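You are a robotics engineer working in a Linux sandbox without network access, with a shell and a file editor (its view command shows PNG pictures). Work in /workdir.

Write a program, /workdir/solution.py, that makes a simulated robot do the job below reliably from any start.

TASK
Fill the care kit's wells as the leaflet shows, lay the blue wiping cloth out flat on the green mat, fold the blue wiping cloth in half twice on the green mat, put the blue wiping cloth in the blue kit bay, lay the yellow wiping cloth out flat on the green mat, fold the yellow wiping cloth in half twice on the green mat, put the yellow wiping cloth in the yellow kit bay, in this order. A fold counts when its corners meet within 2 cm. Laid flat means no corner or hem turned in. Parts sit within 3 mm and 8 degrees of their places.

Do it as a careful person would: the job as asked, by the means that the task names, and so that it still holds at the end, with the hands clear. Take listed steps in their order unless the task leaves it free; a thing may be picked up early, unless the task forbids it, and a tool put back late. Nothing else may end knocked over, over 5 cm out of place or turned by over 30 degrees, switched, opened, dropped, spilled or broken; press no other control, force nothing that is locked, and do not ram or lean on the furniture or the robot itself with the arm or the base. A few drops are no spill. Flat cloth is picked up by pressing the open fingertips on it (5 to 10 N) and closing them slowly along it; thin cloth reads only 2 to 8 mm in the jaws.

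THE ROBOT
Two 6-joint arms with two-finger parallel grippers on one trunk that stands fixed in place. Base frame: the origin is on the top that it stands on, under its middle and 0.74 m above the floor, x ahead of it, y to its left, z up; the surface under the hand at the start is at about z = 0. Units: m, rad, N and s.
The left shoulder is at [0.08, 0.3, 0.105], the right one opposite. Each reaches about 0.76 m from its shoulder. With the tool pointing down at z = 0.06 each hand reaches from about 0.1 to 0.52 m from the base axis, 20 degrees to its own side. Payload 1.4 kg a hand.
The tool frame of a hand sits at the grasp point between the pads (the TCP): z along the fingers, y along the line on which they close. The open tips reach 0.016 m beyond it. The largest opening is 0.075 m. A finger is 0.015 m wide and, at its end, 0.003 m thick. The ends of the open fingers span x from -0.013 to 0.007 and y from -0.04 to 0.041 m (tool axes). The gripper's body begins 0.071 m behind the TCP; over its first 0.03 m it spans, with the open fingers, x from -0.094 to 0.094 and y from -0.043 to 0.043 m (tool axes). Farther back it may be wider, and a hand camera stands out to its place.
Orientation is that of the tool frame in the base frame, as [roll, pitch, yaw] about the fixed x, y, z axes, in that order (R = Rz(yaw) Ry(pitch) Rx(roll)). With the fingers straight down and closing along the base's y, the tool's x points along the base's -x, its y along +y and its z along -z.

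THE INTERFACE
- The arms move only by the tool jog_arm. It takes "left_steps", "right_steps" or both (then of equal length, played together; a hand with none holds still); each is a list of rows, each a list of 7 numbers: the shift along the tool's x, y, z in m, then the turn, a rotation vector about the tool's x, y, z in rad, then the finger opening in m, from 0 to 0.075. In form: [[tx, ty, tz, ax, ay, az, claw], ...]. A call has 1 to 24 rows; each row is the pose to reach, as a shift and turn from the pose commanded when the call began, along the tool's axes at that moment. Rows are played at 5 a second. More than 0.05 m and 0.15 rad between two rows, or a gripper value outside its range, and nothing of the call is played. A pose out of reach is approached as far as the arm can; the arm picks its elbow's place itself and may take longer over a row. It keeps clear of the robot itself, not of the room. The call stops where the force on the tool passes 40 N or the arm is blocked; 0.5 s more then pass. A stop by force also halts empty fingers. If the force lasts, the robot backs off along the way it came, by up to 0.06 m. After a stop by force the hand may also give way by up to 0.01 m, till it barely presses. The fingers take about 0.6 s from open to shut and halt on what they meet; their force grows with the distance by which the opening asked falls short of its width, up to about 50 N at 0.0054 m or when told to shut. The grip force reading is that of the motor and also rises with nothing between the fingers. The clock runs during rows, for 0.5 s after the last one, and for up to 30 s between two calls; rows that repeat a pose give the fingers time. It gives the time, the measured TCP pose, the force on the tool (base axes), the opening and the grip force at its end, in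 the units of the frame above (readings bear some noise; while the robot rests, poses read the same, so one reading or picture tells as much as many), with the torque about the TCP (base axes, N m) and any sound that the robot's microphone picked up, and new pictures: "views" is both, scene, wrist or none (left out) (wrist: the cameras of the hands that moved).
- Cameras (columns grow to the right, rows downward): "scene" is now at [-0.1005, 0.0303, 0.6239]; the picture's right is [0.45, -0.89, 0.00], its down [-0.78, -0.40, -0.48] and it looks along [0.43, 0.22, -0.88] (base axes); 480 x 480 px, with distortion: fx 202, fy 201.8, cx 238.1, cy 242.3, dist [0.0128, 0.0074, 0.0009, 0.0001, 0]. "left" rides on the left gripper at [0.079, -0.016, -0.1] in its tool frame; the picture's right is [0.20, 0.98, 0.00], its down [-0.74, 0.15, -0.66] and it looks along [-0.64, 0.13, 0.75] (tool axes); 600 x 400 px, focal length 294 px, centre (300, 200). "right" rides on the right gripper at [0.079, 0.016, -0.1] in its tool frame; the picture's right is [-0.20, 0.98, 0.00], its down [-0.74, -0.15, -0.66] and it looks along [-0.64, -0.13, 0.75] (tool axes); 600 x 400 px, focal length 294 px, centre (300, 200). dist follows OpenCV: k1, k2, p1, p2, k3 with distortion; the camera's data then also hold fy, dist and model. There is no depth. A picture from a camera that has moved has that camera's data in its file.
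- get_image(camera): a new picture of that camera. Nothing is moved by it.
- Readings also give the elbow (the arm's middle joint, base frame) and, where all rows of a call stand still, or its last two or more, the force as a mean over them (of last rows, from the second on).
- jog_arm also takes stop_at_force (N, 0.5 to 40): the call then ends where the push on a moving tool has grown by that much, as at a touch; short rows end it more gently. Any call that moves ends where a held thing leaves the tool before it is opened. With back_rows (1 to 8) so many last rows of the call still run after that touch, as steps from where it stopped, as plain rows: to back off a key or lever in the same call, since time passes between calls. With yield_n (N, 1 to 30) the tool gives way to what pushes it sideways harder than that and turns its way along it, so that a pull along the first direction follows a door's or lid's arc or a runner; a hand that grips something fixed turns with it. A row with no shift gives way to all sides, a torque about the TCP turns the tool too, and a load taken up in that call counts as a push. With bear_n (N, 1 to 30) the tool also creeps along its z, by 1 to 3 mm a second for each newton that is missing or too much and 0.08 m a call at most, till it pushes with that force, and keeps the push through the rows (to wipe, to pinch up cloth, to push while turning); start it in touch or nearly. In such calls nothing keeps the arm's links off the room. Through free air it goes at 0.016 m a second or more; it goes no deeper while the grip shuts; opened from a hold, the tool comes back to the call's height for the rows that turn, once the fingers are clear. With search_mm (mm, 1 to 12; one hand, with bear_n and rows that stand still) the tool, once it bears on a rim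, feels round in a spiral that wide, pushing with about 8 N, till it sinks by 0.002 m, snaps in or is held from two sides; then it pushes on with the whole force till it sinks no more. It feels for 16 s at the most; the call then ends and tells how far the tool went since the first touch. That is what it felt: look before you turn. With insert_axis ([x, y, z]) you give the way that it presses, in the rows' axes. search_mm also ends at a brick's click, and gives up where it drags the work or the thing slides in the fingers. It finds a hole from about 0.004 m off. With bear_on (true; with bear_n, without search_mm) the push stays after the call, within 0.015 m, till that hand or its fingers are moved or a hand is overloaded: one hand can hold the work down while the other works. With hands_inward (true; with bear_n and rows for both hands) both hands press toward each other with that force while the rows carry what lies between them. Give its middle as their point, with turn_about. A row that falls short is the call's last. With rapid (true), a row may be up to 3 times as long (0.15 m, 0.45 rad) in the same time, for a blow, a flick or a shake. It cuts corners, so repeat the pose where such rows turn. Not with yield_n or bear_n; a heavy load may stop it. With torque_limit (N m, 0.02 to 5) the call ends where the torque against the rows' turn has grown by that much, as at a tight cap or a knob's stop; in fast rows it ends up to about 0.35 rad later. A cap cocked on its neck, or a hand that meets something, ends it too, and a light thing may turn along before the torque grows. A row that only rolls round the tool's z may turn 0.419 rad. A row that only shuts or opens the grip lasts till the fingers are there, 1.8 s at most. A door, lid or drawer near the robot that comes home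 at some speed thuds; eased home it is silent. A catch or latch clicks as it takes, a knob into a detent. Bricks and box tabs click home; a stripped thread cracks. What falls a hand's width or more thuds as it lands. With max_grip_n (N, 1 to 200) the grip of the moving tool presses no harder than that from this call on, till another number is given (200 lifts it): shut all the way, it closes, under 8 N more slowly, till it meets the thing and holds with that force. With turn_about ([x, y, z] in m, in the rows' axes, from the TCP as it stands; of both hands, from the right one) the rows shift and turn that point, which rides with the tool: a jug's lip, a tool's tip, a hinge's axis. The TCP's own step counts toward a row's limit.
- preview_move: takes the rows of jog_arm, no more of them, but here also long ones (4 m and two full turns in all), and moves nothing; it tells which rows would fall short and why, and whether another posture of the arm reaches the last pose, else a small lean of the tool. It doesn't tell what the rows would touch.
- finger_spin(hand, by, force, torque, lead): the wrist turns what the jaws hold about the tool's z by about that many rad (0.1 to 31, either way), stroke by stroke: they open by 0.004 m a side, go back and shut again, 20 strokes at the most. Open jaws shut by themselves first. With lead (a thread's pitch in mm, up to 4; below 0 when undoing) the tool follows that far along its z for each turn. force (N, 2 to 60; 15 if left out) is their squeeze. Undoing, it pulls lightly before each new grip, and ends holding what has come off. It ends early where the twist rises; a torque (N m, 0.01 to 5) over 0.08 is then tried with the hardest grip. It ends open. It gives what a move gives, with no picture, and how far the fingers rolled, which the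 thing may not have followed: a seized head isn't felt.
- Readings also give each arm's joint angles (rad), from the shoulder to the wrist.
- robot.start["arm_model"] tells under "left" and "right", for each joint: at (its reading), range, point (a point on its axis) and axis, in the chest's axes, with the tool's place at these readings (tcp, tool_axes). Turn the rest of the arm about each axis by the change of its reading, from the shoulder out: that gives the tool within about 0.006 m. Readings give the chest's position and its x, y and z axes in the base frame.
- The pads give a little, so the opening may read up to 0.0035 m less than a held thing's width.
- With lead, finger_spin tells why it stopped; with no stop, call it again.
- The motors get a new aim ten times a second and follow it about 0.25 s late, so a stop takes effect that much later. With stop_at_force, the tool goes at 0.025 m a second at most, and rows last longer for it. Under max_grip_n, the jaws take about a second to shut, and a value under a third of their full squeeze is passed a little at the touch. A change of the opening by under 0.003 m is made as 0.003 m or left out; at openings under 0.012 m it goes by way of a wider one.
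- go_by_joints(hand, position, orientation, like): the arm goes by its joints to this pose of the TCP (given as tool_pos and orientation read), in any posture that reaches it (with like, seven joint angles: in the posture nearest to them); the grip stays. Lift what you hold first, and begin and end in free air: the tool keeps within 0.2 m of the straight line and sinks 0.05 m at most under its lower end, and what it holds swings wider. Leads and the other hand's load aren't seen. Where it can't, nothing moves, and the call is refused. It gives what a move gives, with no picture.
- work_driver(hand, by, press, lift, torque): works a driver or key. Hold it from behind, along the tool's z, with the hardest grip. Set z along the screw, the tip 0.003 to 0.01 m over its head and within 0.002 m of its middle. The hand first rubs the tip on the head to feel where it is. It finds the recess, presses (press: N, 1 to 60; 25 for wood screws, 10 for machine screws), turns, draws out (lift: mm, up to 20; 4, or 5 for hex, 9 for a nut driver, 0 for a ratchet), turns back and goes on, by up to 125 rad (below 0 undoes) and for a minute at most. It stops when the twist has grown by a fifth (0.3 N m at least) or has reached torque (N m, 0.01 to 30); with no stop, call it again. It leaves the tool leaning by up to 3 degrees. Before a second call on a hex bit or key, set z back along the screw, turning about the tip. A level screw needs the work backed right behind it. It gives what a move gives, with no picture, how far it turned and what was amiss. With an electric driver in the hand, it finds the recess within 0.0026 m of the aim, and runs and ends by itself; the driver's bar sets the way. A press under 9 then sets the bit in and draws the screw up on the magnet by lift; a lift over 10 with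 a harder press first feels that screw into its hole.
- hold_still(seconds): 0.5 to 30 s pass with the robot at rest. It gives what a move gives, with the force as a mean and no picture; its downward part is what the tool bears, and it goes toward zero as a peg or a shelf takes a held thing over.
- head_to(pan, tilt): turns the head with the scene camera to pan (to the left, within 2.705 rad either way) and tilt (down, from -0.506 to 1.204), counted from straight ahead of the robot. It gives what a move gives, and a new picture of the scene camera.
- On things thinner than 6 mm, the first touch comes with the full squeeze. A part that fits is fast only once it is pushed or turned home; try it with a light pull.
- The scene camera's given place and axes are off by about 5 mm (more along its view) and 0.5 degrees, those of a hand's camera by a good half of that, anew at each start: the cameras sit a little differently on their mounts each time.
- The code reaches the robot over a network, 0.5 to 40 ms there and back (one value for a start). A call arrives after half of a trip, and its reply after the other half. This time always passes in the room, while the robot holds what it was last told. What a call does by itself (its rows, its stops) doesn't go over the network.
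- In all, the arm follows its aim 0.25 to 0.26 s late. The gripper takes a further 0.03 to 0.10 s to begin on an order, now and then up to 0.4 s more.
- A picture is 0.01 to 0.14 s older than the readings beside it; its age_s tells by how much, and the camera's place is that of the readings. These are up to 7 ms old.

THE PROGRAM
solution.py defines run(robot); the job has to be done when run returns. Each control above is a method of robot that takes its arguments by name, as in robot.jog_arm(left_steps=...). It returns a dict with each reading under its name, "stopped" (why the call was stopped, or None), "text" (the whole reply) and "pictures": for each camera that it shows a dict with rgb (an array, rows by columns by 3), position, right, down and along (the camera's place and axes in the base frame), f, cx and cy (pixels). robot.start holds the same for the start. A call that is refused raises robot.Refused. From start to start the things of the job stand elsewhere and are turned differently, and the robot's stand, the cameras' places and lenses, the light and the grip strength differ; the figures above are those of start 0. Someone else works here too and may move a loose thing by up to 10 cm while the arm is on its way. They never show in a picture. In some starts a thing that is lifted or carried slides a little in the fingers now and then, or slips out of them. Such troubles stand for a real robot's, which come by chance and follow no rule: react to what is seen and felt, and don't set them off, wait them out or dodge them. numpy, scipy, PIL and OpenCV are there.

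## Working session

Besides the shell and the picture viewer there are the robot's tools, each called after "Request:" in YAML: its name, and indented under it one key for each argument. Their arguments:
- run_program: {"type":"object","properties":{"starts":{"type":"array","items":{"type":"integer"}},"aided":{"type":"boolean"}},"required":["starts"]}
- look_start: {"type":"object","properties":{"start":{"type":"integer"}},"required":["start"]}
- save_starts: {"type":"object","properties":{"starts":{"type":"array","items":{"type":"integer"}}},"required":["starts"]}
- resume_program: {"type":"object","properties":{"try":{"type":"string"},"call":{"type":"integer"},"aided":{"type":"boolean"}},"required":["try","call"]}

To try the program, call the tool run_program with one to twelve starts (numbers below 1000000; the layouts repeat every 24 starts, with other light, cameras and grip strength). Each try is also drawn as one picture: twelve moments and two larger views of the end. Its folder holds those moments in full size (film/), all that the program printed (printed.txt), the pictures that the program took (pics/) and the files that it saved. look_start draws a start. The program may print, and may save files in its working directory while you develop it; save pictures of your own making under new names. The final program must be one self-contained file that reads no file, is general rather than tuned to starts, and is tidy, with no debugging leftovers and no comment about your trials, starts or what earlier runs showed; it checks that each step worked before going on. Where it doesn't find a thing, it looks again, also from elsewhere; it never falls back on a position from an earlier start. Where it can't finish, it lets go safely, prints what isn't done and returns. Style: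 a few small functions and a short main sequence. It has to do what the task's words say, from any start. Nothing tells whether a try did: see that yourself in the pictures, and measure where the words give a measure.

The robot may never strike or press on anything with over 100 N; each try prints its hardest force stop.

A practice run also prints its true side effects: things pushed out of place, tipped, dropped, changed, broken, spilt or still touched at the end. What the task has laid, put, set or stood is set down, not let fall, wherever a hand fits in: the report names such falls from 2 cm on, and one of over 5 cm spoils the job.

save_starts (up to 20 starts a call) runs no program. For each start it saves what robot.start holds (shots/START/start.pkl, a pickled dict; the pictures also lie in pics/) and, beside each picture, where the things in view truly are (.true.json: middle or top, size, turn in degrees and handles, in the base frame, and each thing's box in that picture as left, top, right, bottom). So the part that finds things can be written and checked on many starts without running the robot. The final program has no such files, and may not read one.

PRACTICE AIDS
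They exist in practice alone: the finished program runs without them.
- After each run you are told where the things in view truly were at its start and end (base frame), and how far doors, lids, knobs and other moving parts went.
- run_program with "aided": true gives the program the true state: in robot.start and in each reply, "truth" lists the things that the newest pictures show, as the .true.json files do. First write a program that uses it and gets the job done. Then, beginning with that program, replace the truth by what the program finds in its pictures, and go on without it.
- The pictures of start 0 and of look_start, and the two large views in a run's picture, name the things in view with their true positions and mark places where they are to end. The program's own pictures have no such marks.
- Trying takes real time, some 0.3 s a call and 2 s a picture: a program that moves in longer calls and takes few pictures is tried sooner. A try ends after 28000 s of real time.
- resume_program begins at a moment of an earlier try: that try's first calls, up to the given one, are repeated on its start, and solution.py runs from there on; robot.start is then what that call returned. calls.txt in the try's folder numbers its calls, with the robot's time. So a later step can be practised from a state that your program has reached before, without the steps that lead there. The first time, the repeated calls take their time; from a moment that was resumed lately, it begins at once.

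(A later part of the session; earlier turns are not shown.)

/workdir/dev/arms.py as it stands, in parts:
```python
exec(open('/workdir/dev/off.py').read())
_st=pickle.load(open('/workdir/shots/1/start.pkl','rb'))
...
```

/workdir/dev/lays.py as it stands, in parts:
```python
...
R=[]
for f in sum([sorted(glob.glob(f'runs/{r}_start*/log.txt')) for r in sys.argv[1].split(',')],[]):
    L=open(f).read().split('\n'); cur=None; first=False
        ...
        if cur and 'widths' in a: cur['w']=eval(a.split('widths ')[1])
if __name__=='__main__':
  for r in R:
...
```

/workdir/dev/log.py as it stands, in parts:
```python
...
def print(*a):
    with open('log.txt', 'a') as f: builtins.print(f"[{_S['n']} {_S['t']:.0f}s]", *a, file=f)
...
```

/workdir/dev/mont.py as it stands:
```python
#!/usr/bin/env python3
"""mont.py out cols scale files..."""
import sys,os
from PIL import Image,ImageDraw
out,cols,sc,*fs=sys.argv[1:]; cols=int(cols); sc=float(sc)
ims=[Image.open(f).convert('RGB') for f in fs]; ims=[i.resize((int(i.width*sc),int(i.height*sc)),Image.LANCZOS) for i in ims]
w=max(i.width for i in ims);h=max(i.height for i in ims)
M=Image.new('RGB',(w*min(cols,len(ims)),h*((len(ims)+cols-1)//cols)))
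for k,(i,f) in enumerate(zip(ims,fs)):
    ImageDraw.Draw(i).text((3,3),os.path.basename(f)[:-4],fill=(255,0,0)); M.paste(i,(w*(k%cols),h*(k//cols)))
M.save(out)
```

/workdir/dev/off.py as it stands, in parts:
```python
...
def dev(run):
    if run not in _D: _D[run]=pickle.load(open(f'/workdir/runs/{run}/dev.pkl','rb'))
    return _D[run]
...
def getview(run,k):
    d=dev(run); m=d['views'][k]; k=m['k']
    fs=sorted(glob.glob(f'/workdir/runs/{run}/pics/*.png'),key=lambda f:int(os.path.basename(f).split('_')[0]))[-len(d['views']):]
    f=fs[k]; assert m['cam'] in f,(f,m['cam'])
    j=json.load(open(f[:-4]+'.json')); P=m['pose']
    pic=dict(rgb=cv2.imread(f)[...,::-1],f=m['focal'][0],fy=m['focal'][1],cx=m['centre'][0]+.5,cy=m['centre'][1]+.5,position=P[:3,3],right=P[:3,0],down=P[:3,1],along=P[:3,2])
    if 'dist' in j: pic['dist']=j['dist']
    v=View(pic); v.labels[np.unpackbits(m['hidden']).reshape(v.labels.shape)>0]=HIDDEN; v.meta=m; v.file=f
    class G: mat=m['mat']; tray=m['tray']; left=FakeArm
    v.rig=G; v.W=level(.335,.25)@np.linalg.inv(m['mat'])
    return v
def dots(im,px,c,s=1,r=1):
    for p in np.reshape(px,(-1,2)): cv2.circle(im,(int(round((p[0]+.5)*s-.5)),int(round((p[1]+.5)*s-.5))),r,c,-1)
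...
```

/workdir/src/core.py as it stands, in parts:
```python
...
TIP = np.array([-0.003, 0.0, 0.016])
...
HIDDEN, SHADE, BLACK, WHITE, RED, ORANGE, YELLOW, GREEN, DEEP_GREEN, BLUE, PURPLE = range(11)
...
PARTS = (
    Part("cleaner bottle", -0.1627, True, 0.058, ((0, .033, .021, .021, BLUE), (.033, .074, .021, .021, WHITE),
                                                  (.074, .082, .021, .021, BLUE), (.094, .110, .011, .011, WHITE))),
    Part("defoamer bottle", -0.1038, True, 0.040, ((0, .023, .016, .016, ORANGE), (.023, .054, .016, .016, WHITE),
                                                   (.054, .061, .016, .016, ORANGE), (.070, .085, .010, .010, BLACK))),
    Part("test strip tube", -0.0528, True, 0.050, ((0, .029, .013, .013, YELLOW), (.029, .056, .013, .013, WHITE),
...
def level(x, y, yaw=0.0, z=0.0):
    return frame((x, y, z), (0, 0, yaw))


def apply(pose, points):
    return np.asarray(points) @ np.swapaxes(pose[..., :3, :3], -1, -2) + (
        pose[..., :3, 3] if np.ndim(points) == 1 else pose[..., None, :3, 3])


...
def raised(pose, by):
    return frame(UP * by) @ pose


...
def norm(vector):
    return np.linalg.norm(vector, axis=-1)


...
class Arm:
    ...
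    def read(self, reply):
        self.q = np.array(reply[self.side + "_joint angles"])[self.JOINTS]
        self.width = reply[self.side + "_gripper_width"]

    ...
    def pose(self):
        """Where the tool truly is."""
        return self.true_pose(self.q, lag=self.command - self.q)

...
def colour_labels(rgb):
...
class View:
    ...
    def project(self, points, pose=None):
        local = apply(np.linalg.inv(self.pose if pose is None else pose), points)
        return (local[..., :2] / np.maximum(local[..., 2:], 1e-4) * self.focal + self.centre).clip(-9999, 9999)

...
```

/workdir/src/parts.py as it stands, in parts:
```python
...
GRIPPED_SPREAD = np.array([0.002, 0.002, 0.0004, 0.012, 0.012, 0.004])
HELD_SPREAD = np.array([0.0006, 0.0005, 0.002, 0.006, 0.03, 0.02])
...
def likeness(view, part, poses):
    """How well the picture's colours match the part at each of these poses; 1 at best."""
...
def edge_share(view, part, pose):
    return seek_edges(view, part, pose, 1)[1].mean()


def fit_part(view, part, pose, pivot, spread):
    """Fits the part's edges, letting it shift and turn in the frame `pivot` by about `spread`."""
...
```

View /workdir/tmp/a.png

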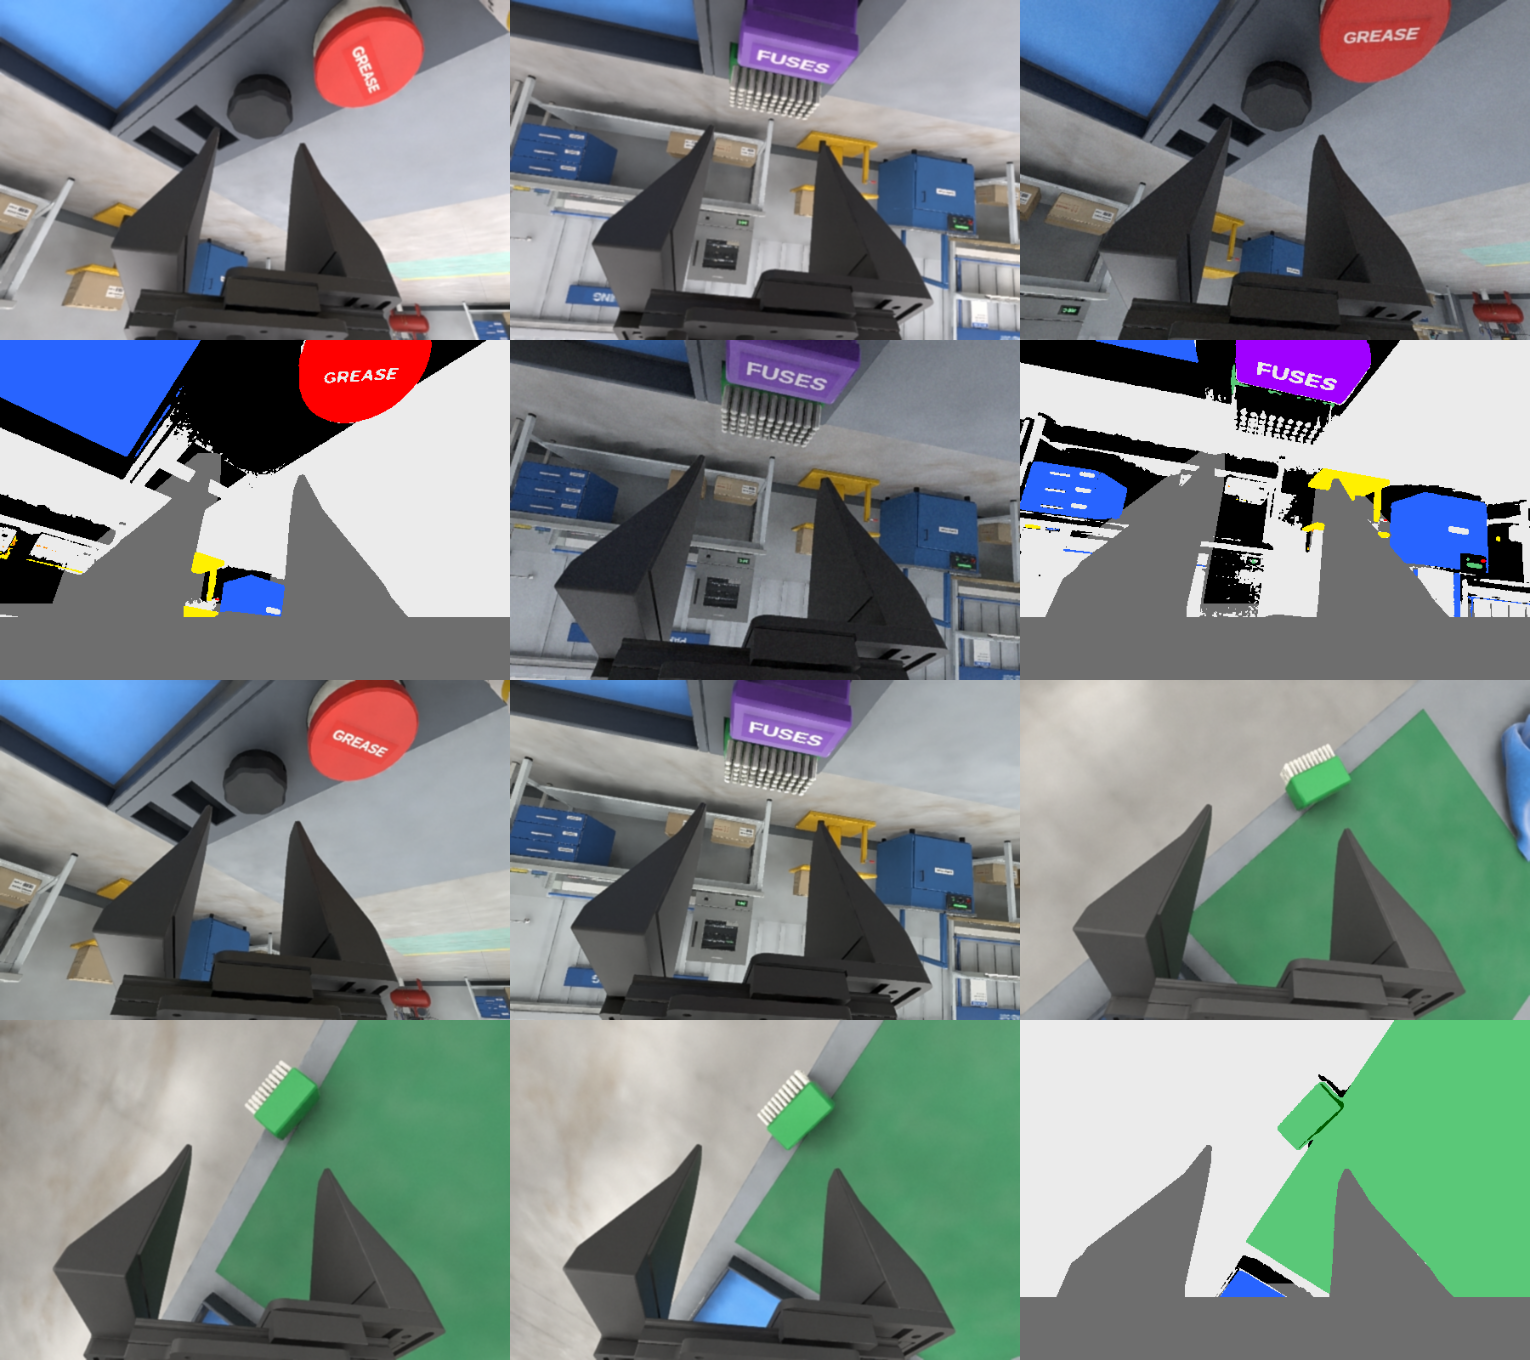

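```bash
cd /workdir && cat > dev/held1.py <<'E'
exec(open('dev/off.py').read())
import re
def cases(runs):
    for f in sum([sorted(glob.glob(f'runs/{r}_start*/log.txt')) for r in runs],[]):
        run=f.split('/')[1]
        if not os.path.exists(f'runs/{run}/dev.pkl') or not os.path.exists(f'runs/{run}/pics'): continue
        d=dev(run); L=open(f).read().split('\n')
        for i,l in enumerate(L):
            m=re.search(r'PLAN ([a-z ]+) \[',l)
            if m: part=[p for p in PARTS if p.name==m.group(1)][0]
            if ' took ' in l and 'held thing left' not in L[i+1]:
                n=int(l.split()[0][1:]); k=[m['k'] for m in d['views'] if m['call']==n][0]
                yield run,part,k
def truth(v,part):
    t=[o for o in v.meta['truth'] if o['name']==part.name]
    return t and np.linalg.inv(v.W)@level(*t[0]['centre'][:2],np.radians(t[0].get('yaw',0)),t[0]['centre'][2]-part.bands[-1][1]/2)
if __name__=='__main__':
  out=[]
  for run,part,k in cases(['048','069']):
    a,b=getview(run,k),getview(run,k+1); A,B=truth(a,part),truth(b,part)
    if not len(A) or not len(B): continue
    ta=a.meta['tool']; tool=b.pose@np.linalg.inv(a.pose)@ta
    A=fit_part(a,part,A,A,GRIPPED_SPREAD); hold=np.linalg.inv(ta)@A
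    true=((tool@hold)[2,3]-B[2,3])*1000
    drops=np.arange(0,.046,.005); starts=np.array([raised(tool,-d)@hold for d in drops])
    fits=np.array([fit_part(b,part,s,tool,HELD_SPREAD) for s in starts])
    out.append((run,part.name,k,true,((tool@hold)[2,3]-fits[:,2,3])*1000,np.array([edge_share(b,part,f) for f in fits]),likeness(b,part,fits)))
  pickle.dump(out,open('tmp/held.pkl','wb')); print(len(out))
E
time python3 dev/held1.py && python3 - <<'E'
import pickle,numpy as np
np.set_printoptions(precision=2,suppress=True,linewidth=200)
R=pickle.load(open('tmp/held.pkl','rb'))
for r in R:
    if r[3]>5: print(r[0],r[1],r[2],round(r[3]),'\n  ',r[4].round(),'\n  ',r[5],'\n  ',r[6])
for w in (0,.5,1):
  for th in (.05,.1,.15):
    bad=[]
    for r in R:
        s=r[5]+w*r[6]; i=s.argmax() if s.max()>s[0]+th else 0
        if abs(r[4][i]-r[3])>5: bad.append((r[0][:3]+r[0][9:],r[1][:4],round(r[3]),round(r[4][i])))
    print(w,th,len(bad),bad[:8])
E
```

```text
159
048_start26 defoamer bottle 10 5 
   [ 3.  4.  4. 15. 20. 25. 30. 35. 40. 45.] 
   [0.45 0.44 0.44 0.12 0.13 0.08 0.04 0.02 0.01 0.02] 
   [0.89 0.88 0.87 0.51 0.4  0.23 0.08 0.05 0.1  0.1 ]
048_start27 grease pot 18 8 
   [ 4.  8.  8. 15. 19. 25. 30. 35. 40. 45.] 
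   [0.18 0.42 0.45 0.08 0.12 0.11 0.08 0.05 0.02 0.01] 
   [0.79 1.   1.   0.84 0.74 0.5  0.5  0.39 0.33 0.28]
048_start33 defoamer bottle 10 29 
   [-1.  5. 11. 15. 24. 28. 29. 30. 39. 44.] 
   [0.04 0.   0.02 0.05 0.27 0.36 0.35 0.26 0.17 0.11] 
   [0.2  0.18 0.4  0.44 0.76 0.8  0.8  0.77 0.67 0.51]
069_start36 defoamer bottle 19 12 
   [ 0. 11. 11. 11. 18. 25. 30. 35. 40. 45.] 
   [0.05 0.51 0.52 0.52 0.18 0.12 0.11 0.07 0.05 0.02] 
   [0.56 0.87 0.87 0.87 0.75 0.45 0.34 0.15 0.04 0.03]
069_start38 fuse case 63 17 
   [-0.  5. 12. 17. 18. 25. 30. 35. 39. 47.] 
   [0.14 0.23 0.39 0.48 0.45 0.28 0.23 0.21 0.17 0.23] 
   [0.75 0.78 0.86 0.99 0.99 0.79 0.79 0.67 0.68 0.51]
069_start44 drain stopper 42 6 
   [ 0.  7.  8. 15. 20. 25. 30. 35. 40. 45.] 
   [0.02 0.09 0.08 0.   0.   0.   0.   0.   0.   0.  ] 
   [0.57 0.74 0.74 0.69 0.59 0.59 0.55 0.47 0.5  0.4 ]
069_start46 defoamer bottle 11 31 
   [-0.  5. 10. 18. 22. 30. 30. 31. 38. 45.] 
   [0.01 0.   0.   0.13 0.19 0.45 0.45 0.44 0.17 0.13] 
   [0.17 0.1  0.22 0.53 0.62 0.83 0.84 0.82 0.68 0.4 ]
0 0.05 2 [('04835', 'fuse', 1, 8), ('06939', 'fuse', -18, 1)]
0 0.1 2 [('06939', 'fuse', -18, 1), ('06944', 'drai', 6, 0)]
0 0.15 2 [('06939', 'fuse', -18, 1), ('06944', 'drai', 6, 0)]
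0.5 0.05 2 [('04835', 'fuse', 1, 8), ('06939', 'fuse', -18, 1)]
0.5 0.1 2 [('04835', 'fuse', 1, 8), ('06939', 'fuse', -18, 1)]
0.5 0.15 1 [('06939', 'fuse', -18, 1)]
1 0.05 4 [('04826', 'fuse', 0, 6), ('04831', 'fuse', 1, 6), ('04835', 'fuse', 1, 8), ('06939', 'fuse', -18, 1)]
1 0.1 2 [('04835', 'fuse', 1, 8), ('06939', 'fuse', -18, 1)]
1 0.15 1 [('06939', 'fuse', -18, 1)]
real	0m24.036s
user	0m21.706s
sys	0m0.973s
```

```bash
cd /workdir && python3 - <<'E'
exec(open('dev/off.py').read())
run='069_start39'; d=dev(run); ims=[]
for k in (36,37,38,39):
    v=getview(run,k); im=v.rgb.astype(np.uint8).copy()
    for place,model in ((v.rig.tray,tray_edges),(v.rig.mat,mat_edges)):
        P,o,c=model(apply(np.linalg.inv(place),v.eye)); dots(im,v.project(apply(place,P)),(255,0,0))
    ims.append(im); print(k,v.meta['call'],(v.W@v.rig.tray)[:2,3],[ (o['centre'],o.get('tilt')) for o in v.meta['truth'] if o['name']=='fuse case'],apply(v.W@v.meta['tool'],TIP))
cv2.imwrite('tmp/a.png',np.vstack([np.hstack(ims[:2]),np.hstack(ims[2:])])[...,::-1])
for n in (140,146,147,148): print(n,(d['states'][n][0][:30]*1000).round())
for n,p in d['plays']:
    if 143<n<152: print(n,p[0][0],p[0][1]-p[0][0],p[0][2])
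E
```

```text
36 139 [0.315 0.555] [([0.383, 0.306, 0.025], 0)] [0.373 0.32  0.103]
37 141 [0.315 0.555] [([0.383, 0.306, 0.025], 0)] [0.385 0.306 0.061]
38 146 [0.315 0.555] [([0.383, 0.306, 0.025], 0)] [0.384 0.309 0.025]
39 148 [0.315 0.555] [([0.44, 0.693, 0.066], 1)] [0.431 0.692 0.047]
140 [  1.  -3.   0. -76. -29.  44.   0.   6.  -0.  43.  17.   0.  -0.   1.  -1.   0.  -0.   0.  -3.   0.  -0.   5.  -7.  -0.   0.  -0.  -9.   1.  -4.  -5.]
146 [  0.  -4.   2. -76. -31.  44.   0.   8.  -4.  33.  38.   0.  -0.   1.  -1.   0.  -0.   0.  -3.   0.  -0.   6.  -6.  -0.   0.  -0.  -9.   1.  -3.  -5.]
147 [  0.  -4.   2. -76. -31.  44.   0.   8.  -4.  33.  38.   0.  -0.   1.  -1.   0.  -0.   0.  -3.   0.  -0.   6.  -6.  -0.   0.  -0.  -9.   1.  -3.  -5.]
148 [  0.  -4.   1. -76. -31.  44.   0.   8.  -4.  36.  34.   0.  -0.   1.  -1.   0.  -1.   0.  -3.   0.  -0.   6.  -6.  -0.   0.  -0.  -9.   1.  -3.  -4.]
144 [0.163 0.346 1.785 1.156 2.123 1.641] [-0.002 -0.    -0.005  0.001 -0.006 -0.002] [-0.2, 0.0, 0.8]
145 [0.163 0.346 1.785 1.156 2.123 1.641] [-0.004  0.001 -0.005  0.003 -0.004 -0.   ] [-1.0, 0.4, -0.3]
147 [-0.691  1.119  0.377  1.374  1.999  0.752] [-0.002  0.005  0.014  0.027  0.001  0.002] [-3.6, -3.5, -0.7]
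149 [-0.69   1.085  0.468  1.317  1.999  0.752] [ 0.001 -0.015  0.012 -0.013  0.003  0.004] [-0.4, -0.8, 0.2]
150 [-0.691  1.095  0.459  1.326  1.996  0.75 ] [ 0.     0.017 -0.045  0.021  0.002  0.002] [2.7, 2.4, 2.2]
151 [-0.691  1.057  0.586  1.238  1.996  0.75 ] [ 0.    -0.046 -0.001 -0.018  0.002  0.002] [-3.3, -2.1, 5.4]
```

View /workdir/tmp/a.png

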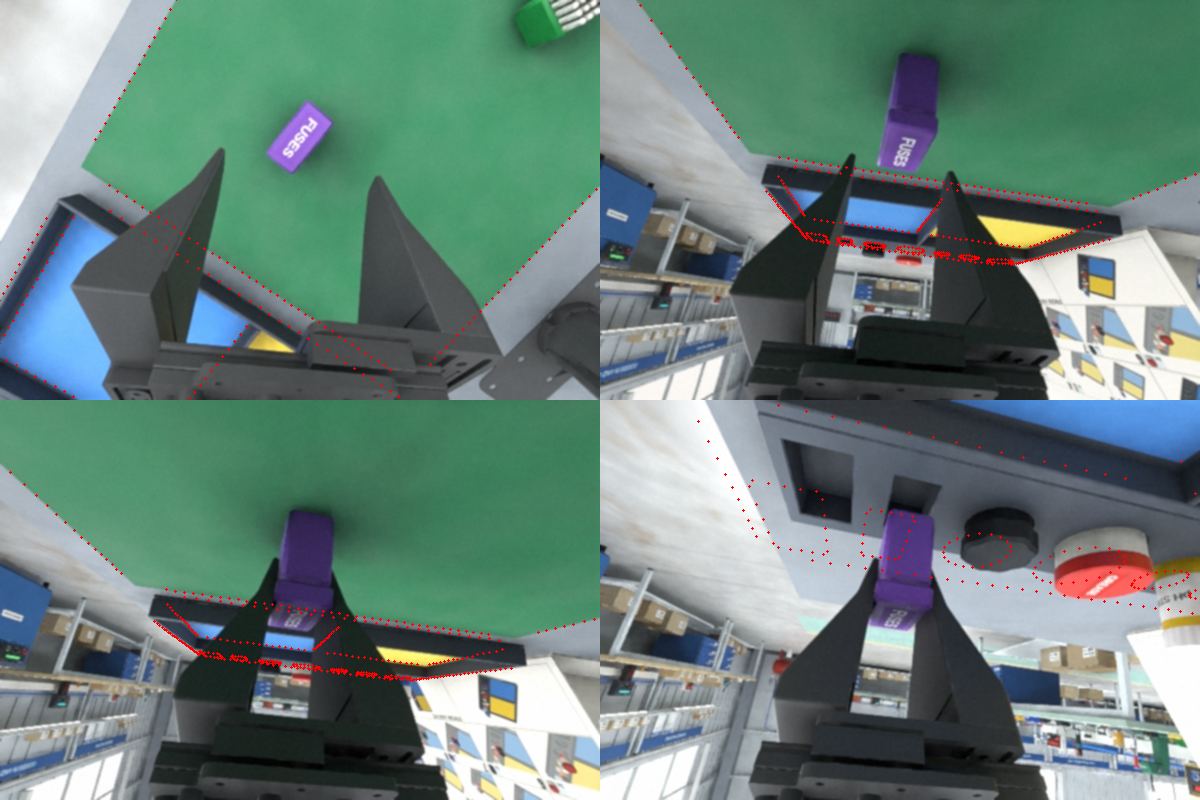

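```bash
cd /workdir && python3 - <<'E'
__name__='x'
exec(open('dev/held1.py').read())
R={}
for run,part,k in cases(['048','069']):
    d=dev(run); n=d['views'][k+1]['call']; P=[p[0] for m,p in d['plays'] if n-1<=m<n+3]
    R.setdefault(part.name,[]).append((round(float(P[0][0][2]),2),int(1000*max(np.abs(p[1]-p[0])[1:3].max() for p in P[:2]))))
for k,v in R.items(): print(k,sorted(v)[:26])
E
cat dev/dry.py dev/m_dry3.py; cat tmp/ed.py
```

```text
cleaner bottle [(1.1, 11), (1.12, 14), (1.12, 19), (1.13, 8), (1.13, 13), (1.15, 6), (1.16, 7), (1.16, 17), (1.17, 7), (1.18, 6), (1.22, 11), (1.22, 11), (1.23, 4), (1.23, 10), (1.23, 11), (1.23, 14), (1.25, 7), (1.26, 9), (1.27, 8), (1.27, 10), (1.28, 7), (1.28, 9), (1.28, 16), (1.29, 13)]
defoamer bottle [(0.95, 3), (0.95, 5), (0.95, 12), (0.97, 4), (0.97, 5), (0.97, 5), (0.97, 8), (0.97, 11), (0.97, 24), (0.98, 5), (0.98, 14), (0.98, 36), (0.99, 9), (0.99, 10), (0.99, 10), (0.99, 23), (0.99, 89), (1.0, 11), (1.01, 7), (1.01, 8), (1.02, 2), (1.02, 5), (1.08, 18)]
test strip tube [(0.84, 9), (0.86, 4), (0.87, 20), (0.89, 5), (0.9, 13), (0.91, 6), (0.91, 23), (0.92, 6), (0.96, 4), (0.96, 15), (0.97, 8), (0.97, 19), (0.98, 15), (1.0, 9), (1.0, 10), (1.0, 12), (1.01, 6), (1.01, 28), (1.02, 8), (1.04, 11), (1.05, 5), (1.05, 12)]
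grease pot [(0.72, 17), (0.75, 40), (0.76, 13), (0.76, 18), (0.77, 44), (0.78, 16), (0.79, 12), (0.8, 12), (0.8, 25), (0.81, 11), (0.81, 31), (0.83, 9), (0.84, 19), (0.85, 19), (0.87, 6), (0.87, 17), (0.87, 18), (0.88, 6), (0.9, 21), (0.92, 6), (0.92, 12), (0.92, 16)]
drain stopper [(0.59, 30), (0.62, 11), (0.64, 26), (0.65, 25), (0.68, 10), (0.68, 27), (0.69, 8), (0.69, 37), (0.7, 23), (0.72, 11), (0.73, 15), (0.77, 12), (0.78, 22), (0.79, 10), (0.8, 3), (0.8, 9), (0.82, 9), (0.82, 9), (0.82, 20), (0.83, 7), (0.84, 6), (0.86, 19)]
fuse case [(0.38, 14), (0.56, 14), (0.59, 46), (0.6, 14), (0.6, 26), (0.61, 19), (0.61, 26), (0.62, 21), (0.63, 12), (0.64, 31), (0.65, 11), (0.65, 18), (0.65, 22), (0.65, 39), (0.66, 11), (0.67, 9), (0.69, 5), (0.69, 17), (0.69, 30), (0.7, 23), (0.74, 6), (1.77, 5)]
hand brush [(0.53, 6), (0.54, 14), (0.57, 43), (0.58, 25), (0.58, 30), (0.58, 36), (0.59, 25), (0.59, 30), (0.6, 8), (0.6, 28), (0.61, 19), (0.61, 32), (0.61, 39), (0.63, 4), (0.63, 7), (0.63, 19), (0.64, 6), (0.65, 5), (0.7, 10), (0.72, 11), (0.75, 13), (1.7, 7), (1.79, 5), (1.83, 5)]
"""dry run of solution.py on a mock robot (perfect tracking, grey pictures). args: run whose last truth is used"""
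import sys,os,pickle,numpy as np
sys.path.insert(0,'/workdir'); os.makedirs('/tmp/'+os.environ.get('N','025')+'_start'+os.environ.get('K','1'),exist_ok=True); os.chdir('/tmp/'+os.environ.get('N','025')+'_start'+os.environ.get('K','1')); open('log.txt','w')
import solution as S
start=pickle.load(open('/workdir/shots/1/start.pkl','rb'))
views=pickle.load(open(f'/workdir/runs/{sys.argv[1] if len(sys.argv)>1 else "010_start1"}/dev.pkl','rb'))['views']
truth=[v['truth'] for v in views if v['truth'] and sum(o['name']=='wiping cloth' for o in v['truth'])==2][-1]
class Refused(Exception): pass
class R:
    start=start; Refused=Refused; t=0
    def reply(s,**k): return dict(time=R.t,stopped=None,text='',truth=truth,**k)
    def head_to(s,**k): return s.reply()
    def hold_still(s,**k): return s.reply()
    def get_image(s,camera):
        p=dict(start['pictures'][camera]); p['rgb']=p['rgb']*0+150; return s.reply(pictures={camera:p})
    def jog_arm(s,**k):
        out={}
        for a in S._S['rig'].arms:
            q,w=a.q,a.width
            if a.side+'_steps' in k:
                rows=np.array(k[a.side+'_steps']); P=S.frame(rows[:,:3],rows[:,3:6]); st=np.linalg.inv(np.r_[[np.eye(4)],P[:-1]])@P; m=3 if k.get('rapid') else 1
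                if S.norm(st[:,:3,3]).max()>.05*m or S.norm(S.turn_of(st)).max()>.15*m: raise Refused('row too long')
                q=a.inverse(a.chain(a.command)[-1]@a.tool@P[-1]); w=max(rows[-1,6],.003); n=len(rows)
            out.update({a.side+'_joint angles':np.insert(q,2,0),a.side+'_gripper_width':w,a.side+'_ft_force':[0]*3,a.side+'_ft_torque':[0]*3,a.side+'_tool_pos':[0]*3})
        R.t+=n/5+.5
        return s.reply(**out)
os.environ['DRY']='1'
def rect(x0,x1,y0,y1):
    c=np.array([(x0,y0,.004),(x1,y0,.004),(x1,y1,.004),(x0,y1,.004)])*[.1475,.1475,1]
    return S.apply(S.level(.335,.25)@S.LAID_OUT,np.vstack([np.linspace(a,b,int(S.norm(a-b)/.002),endpoint=False) for a,b in zip(c,np.roll(c,-1,0))]))
RECT=dict(f=rect(-1,1,-1,1),n=rect(-1,0,-1,1),q=rect(-1,0,-1,0),N=rect(0,1,-1,1),Q=rect(0,1,-1,0))
import itertools; O=pickle.load(open("/workdir/tmp/outlines.pkl","rb")); O=itertools.cycle([RECT[k] if k in RECT else O[int(k)] for k in os.environ.get("FROM","7").split(",")]); S.sight_cloth=lambda rig,*a,**k:(S.overlook(rig,np.array([.33,.24,0])),next(O))[1]
_eu=S.even_up
def eu(*a,**k):
    try: return _eu(*a,**k)
    except S.Trouble as t:
        if 'meet' not in str(t): raise
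        return a[4]
S.even_up=eu; S.hem_depths=lambda *a:(0.,0.)
S.run(R()); L=open('log.txt').read().split('\n'); print('\n'.join(l[:200] for l in (L[-14:] if any('Traceback' in l for l in L) else L[-40:])))


def run(robot):
    global survey, spot_standing, fit_part, spot_held, check_seated
    rig = resumed(robot, '010_start1', 163); P = {p: level(.22 + .04 * i, .12 + .13 * (i % 3), 1.4, .002) for i, p in enumerate(PARTS)}
    spot_standing = lambda rig, view, part, *a, **k: (.9, P[part]); fit_part = lambda v, part, pose, *a: pose; spot_held = lambda v, a, p, h: h
    old = rig.set_grip
    for part in PARTS:
        def sg(arm, w, **k): old(arm, w, **k); arm.width = max(arm.width, grip_width(part, np.linalg.inv(arm.aim) @ P[part]) if w[-1] == 0 else 0)
        rig.set_grip = sg; fill_well(rig, part); print('ok', part.name)
import re
def sub(path, old, new, count=1):
    s=open(path).read(); assert old in s, old[:60]; open(path,'w').write(s.replace(old,new,count))
def func(path, name, new, indent=''):
    """replace a whole def"""
    s=open(path).read(); a=s.index(f'\n{indent}def {name}(')+1
    m=re.search(r'\n\n+(?=' + (r'\S' if not indent else r'(?:    )?\S') + ')', s[a:]); b=a+m.start() if m else len(s.rstrip('\n'))
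    new=new.strip('\n')
    open(path,'w').write(s[:a]+new+s[b:] if new else s[:a]+s[b:].lstrip('\n'))
C,P,L='/workdir/src/core.py','/workdir/src/parts.py','/workdir/src/cloth.py'
```

```bash
cd /workdir && python3 - <<'E'
exec(open('dev/off.py').read())
ims=[]
def lab(rgb,k):
    hue,s,v=cv2.split(cv2.cvtColor(rgb/np.float32(255),cv2.COLOR_RGB2HSV)); L=colour_labels(rgb); g=(L==GREEN)|(L==DEEP_GREEN)
    t=s+k*np.maximum(0,v/np.median(v[g])-1)
    L=L.copy(); L[g&(t>np.percentile(s[g],30)+.15)]=DEEP_GREEN
    return L
V=[getview('069_start38',k) for k in [m['k'] for m in dev('069_start38')['views'] if 257<m['call']<=263][::2]]
V+=[getview(f'069_start{s}',k) for s,k in ((40,3),(43,3),(45,3),(5,3))]+[getview('069_start39',36)]
for s in (41,44,42):
    d=dev(f'069_start{s}'); import re
    n=int(re.search(r'\[(\d+) \d+s\] PLAN hand',open(f'runs/069_start{s}/log.txt').read()).group(1)); V+=[getview(f'069_start{s}',[m['k'] for m in d['views'] if m['call']==n][0]+(s==42))]
for v in V: ims.append(np.hstack([v.rgb.astype(np.uint8),PAL[lab(v.rgb,0)],PAL[lab(v.rgb,.3)]]))
im=np.vstack([np.hstack(ims[i:i+2]) for i in range(0,10,2)]); cv2.imwrite('tmp/a.png',cv2.resize(im,None,fx=.5,fy=.5,interpolation=cv2.INTER_AREA)[...,::-1])
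E
```

```text
(no output)
```

View /workdir/tmp/a.png

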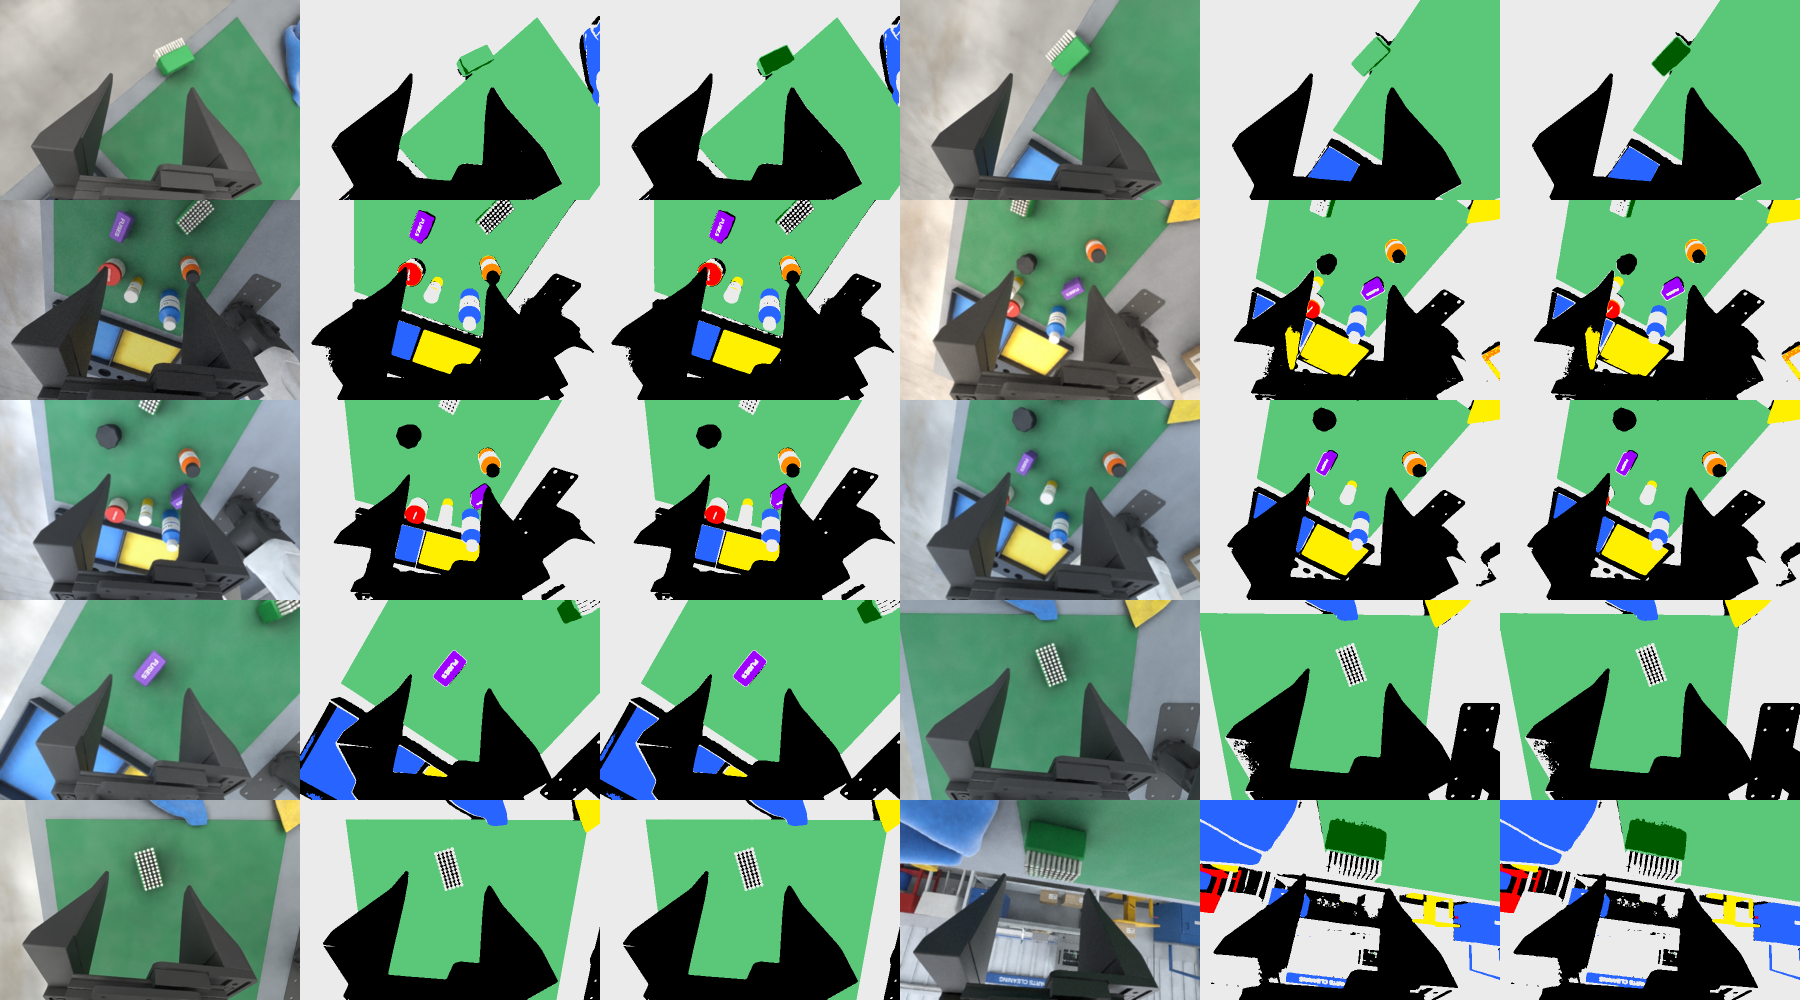

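```bash
cd /workdir && cat > dev/bays.py <<'E'
import re,glob,os,sys,numpy as np
fs=[]
for f in sorted(glob.glob(f'runs/{sys.argv[1]}_start*/log.txt')):
    L=open(f).read().split('\n'); on=False
    for a in L:
        if 'SIGHT' in a: m=re.search(r'(\[\[.*?\]\])',a); box=m and np.array(eval(m.group(1)))
        if 'BAY' in a: on=True
        if on and 'ONE' in a: one=a.split('off ')[1].split(' z')[0]+a.split(' w')[-1]
        if on and 'release at' in a: at=np.array(eval(re.search(r'at (\[\[.*?\]\])',a).group(1))[0]); aim=np.array(eval(re.search(r'aim (\[\[.*?\]\])',a).group(1))[0]); w=a.split(']] ')[-1]
        m=re.search(r'\] bay (\[\[.*?\]\]).*top (\S+)',a)
        if on and m:
            on=False; P=np.array(eval(m.group(1))); c=np.array([412 if at[0]>300 else 218,555]); d=at[:2]-P[:,:2].mean(0)
            apex=box[(box@[-1,1]).argmax()]; e=apex-box.mean(0)
            print(f.split('/')[1][9:],'BY'[c[0]<300 and 1 or 0],'apex0',apex,'h0',round(np.degrees(np.arctan2(e[1],e[0]))),one,w,'hand',at[:2]-c,'lag',(at-aim)[:2],'corners',(P[:,:2].mean(0)-c).round(),'len',round(np.linalg.norm(d)),'head',round(np.degrees(np.arctan2(d[1],d[0]))),'z',np.sort(P[:,2]),m.group(2))
    fs+=sorted(glob.glob(os.path.dirname(f)+'/bay_*.png'))
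os.system('python3 dev/mont.py tmp/a.png 6 1.15 '+' '.join(fs))
E
python3 dev/bays.py 069 | cut -c1-220
```

```text
36 B apex0 [337 243] h0 135 [10, 9] 0.0043 [0.0039] hand [-51  50] lag [ 2 -5] corners [ 95. -61.] len 183 head 143 z [ 5  9 11 22] 0.031
40 B apex0 [337 249] h0 132 [2, 1] 0.0034 [0.0031] hand [-60  54] lag [ 0 -1] corners [ 37. -96.] len 178 head 123 z [26 26 27 30] 0.031
40 Y apex0 [321 240] h0 130 [1, -1] 0.0027 [0.0024] hand [-60  54] lag [ 0 -2] corners [ 61. -84.] len 184 head 131 z [ 5 13 19 25] 0.025
41 B apex0 [340 240] h0 132 [5, 4] 0.0034 [0.003] hand [-54  51] lag [ 3 -3] corners [ 78. -69.] len 178 head 138 z [ 5  5  9 17] 0.041
41 Y apex0 [324 266] h0 137 [6, 10] 0.0061 [0.003] hand [-55  51] lag [ 2 -4] corners [ 65. -68.] len 170 head 135 z [ 5  7 13 25] 0.026
42 B apex0 [314 248] h0 133 [8, 8] 0.005 [0.0029] hand [-50  47] lag [11 -9] corners [ 87. -70.] len 180 head 140 z [ 5  9  9 16] 0.023
42 Y apex0 [335 251] h0 133 [8, 7] 0.0043 [0.0047] hand [-56  47] lag [ 5 -9] corners [ 77. -76.] len 181 head 137 z [ 5  6 13 14] 0.025
43 B apex0 [340 251] h0 126 [1, -1] 0.0027 [0.0027] hand [-65  56] lag [ 2 -2] corners [ 53. -76.] len 177 head 132 z [ 6 10 12 12] 0.025
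43 Y apex0 [312 256] h0 135 [1, 2] 0.0018 [0.0018] hand [-68  55] lag [-1 -4] corners [ 46. -87.] len 182 head 129 z [ 5  7 16 20] 0.024
44 B apex0 [329 249] h0 126 [3, 5] 0.0056 [0.003] hand [-65  59] lag [ 4 -2] corners [ 66. -62.] len 178 head 137 z [ 5  8 12 12] 0.02
44 Y apex0 [335 260] h0 133 [-2, -3] 0.0033 [0.002] hand [-68  58] lag [ 0 -1] corners [ 59. -76.] len 184 head 134 z [ 5 10 15 20] 0.022
45 B apex0 [331 256] h0 132 [4, 3] 0.0031 [0.0031] hand [-66  55] lag [ 3 -1] corners [ 43. -88.] len 180 head 127 z [ 5  7  8 14] 0.026
45 Y apex0 [322 237] h0 131 [5, 5] 0.0039 [0.0039] hand [-67  53] lag [ 2 -3] corners [ 45. -82.] len 175 head 130 z [ 5  7  9 19] 0.023
5 B apex0 [339 250] h0 125 [5, 5] 0.0048 [0.0027] hand [-57  55] lag [ 7 -7] corners [ 70. -68.] len 177 head 136 z [ 5  5  6 23] 0.026
5 Y apex0 [323 254] h0 130 [4, 2] 0.0018 [0.0018] hand [-60  54] lag [ 4 -8] corners [ 62. -84.] len 184 head 132 z [13 13 16 16] 0.024
```

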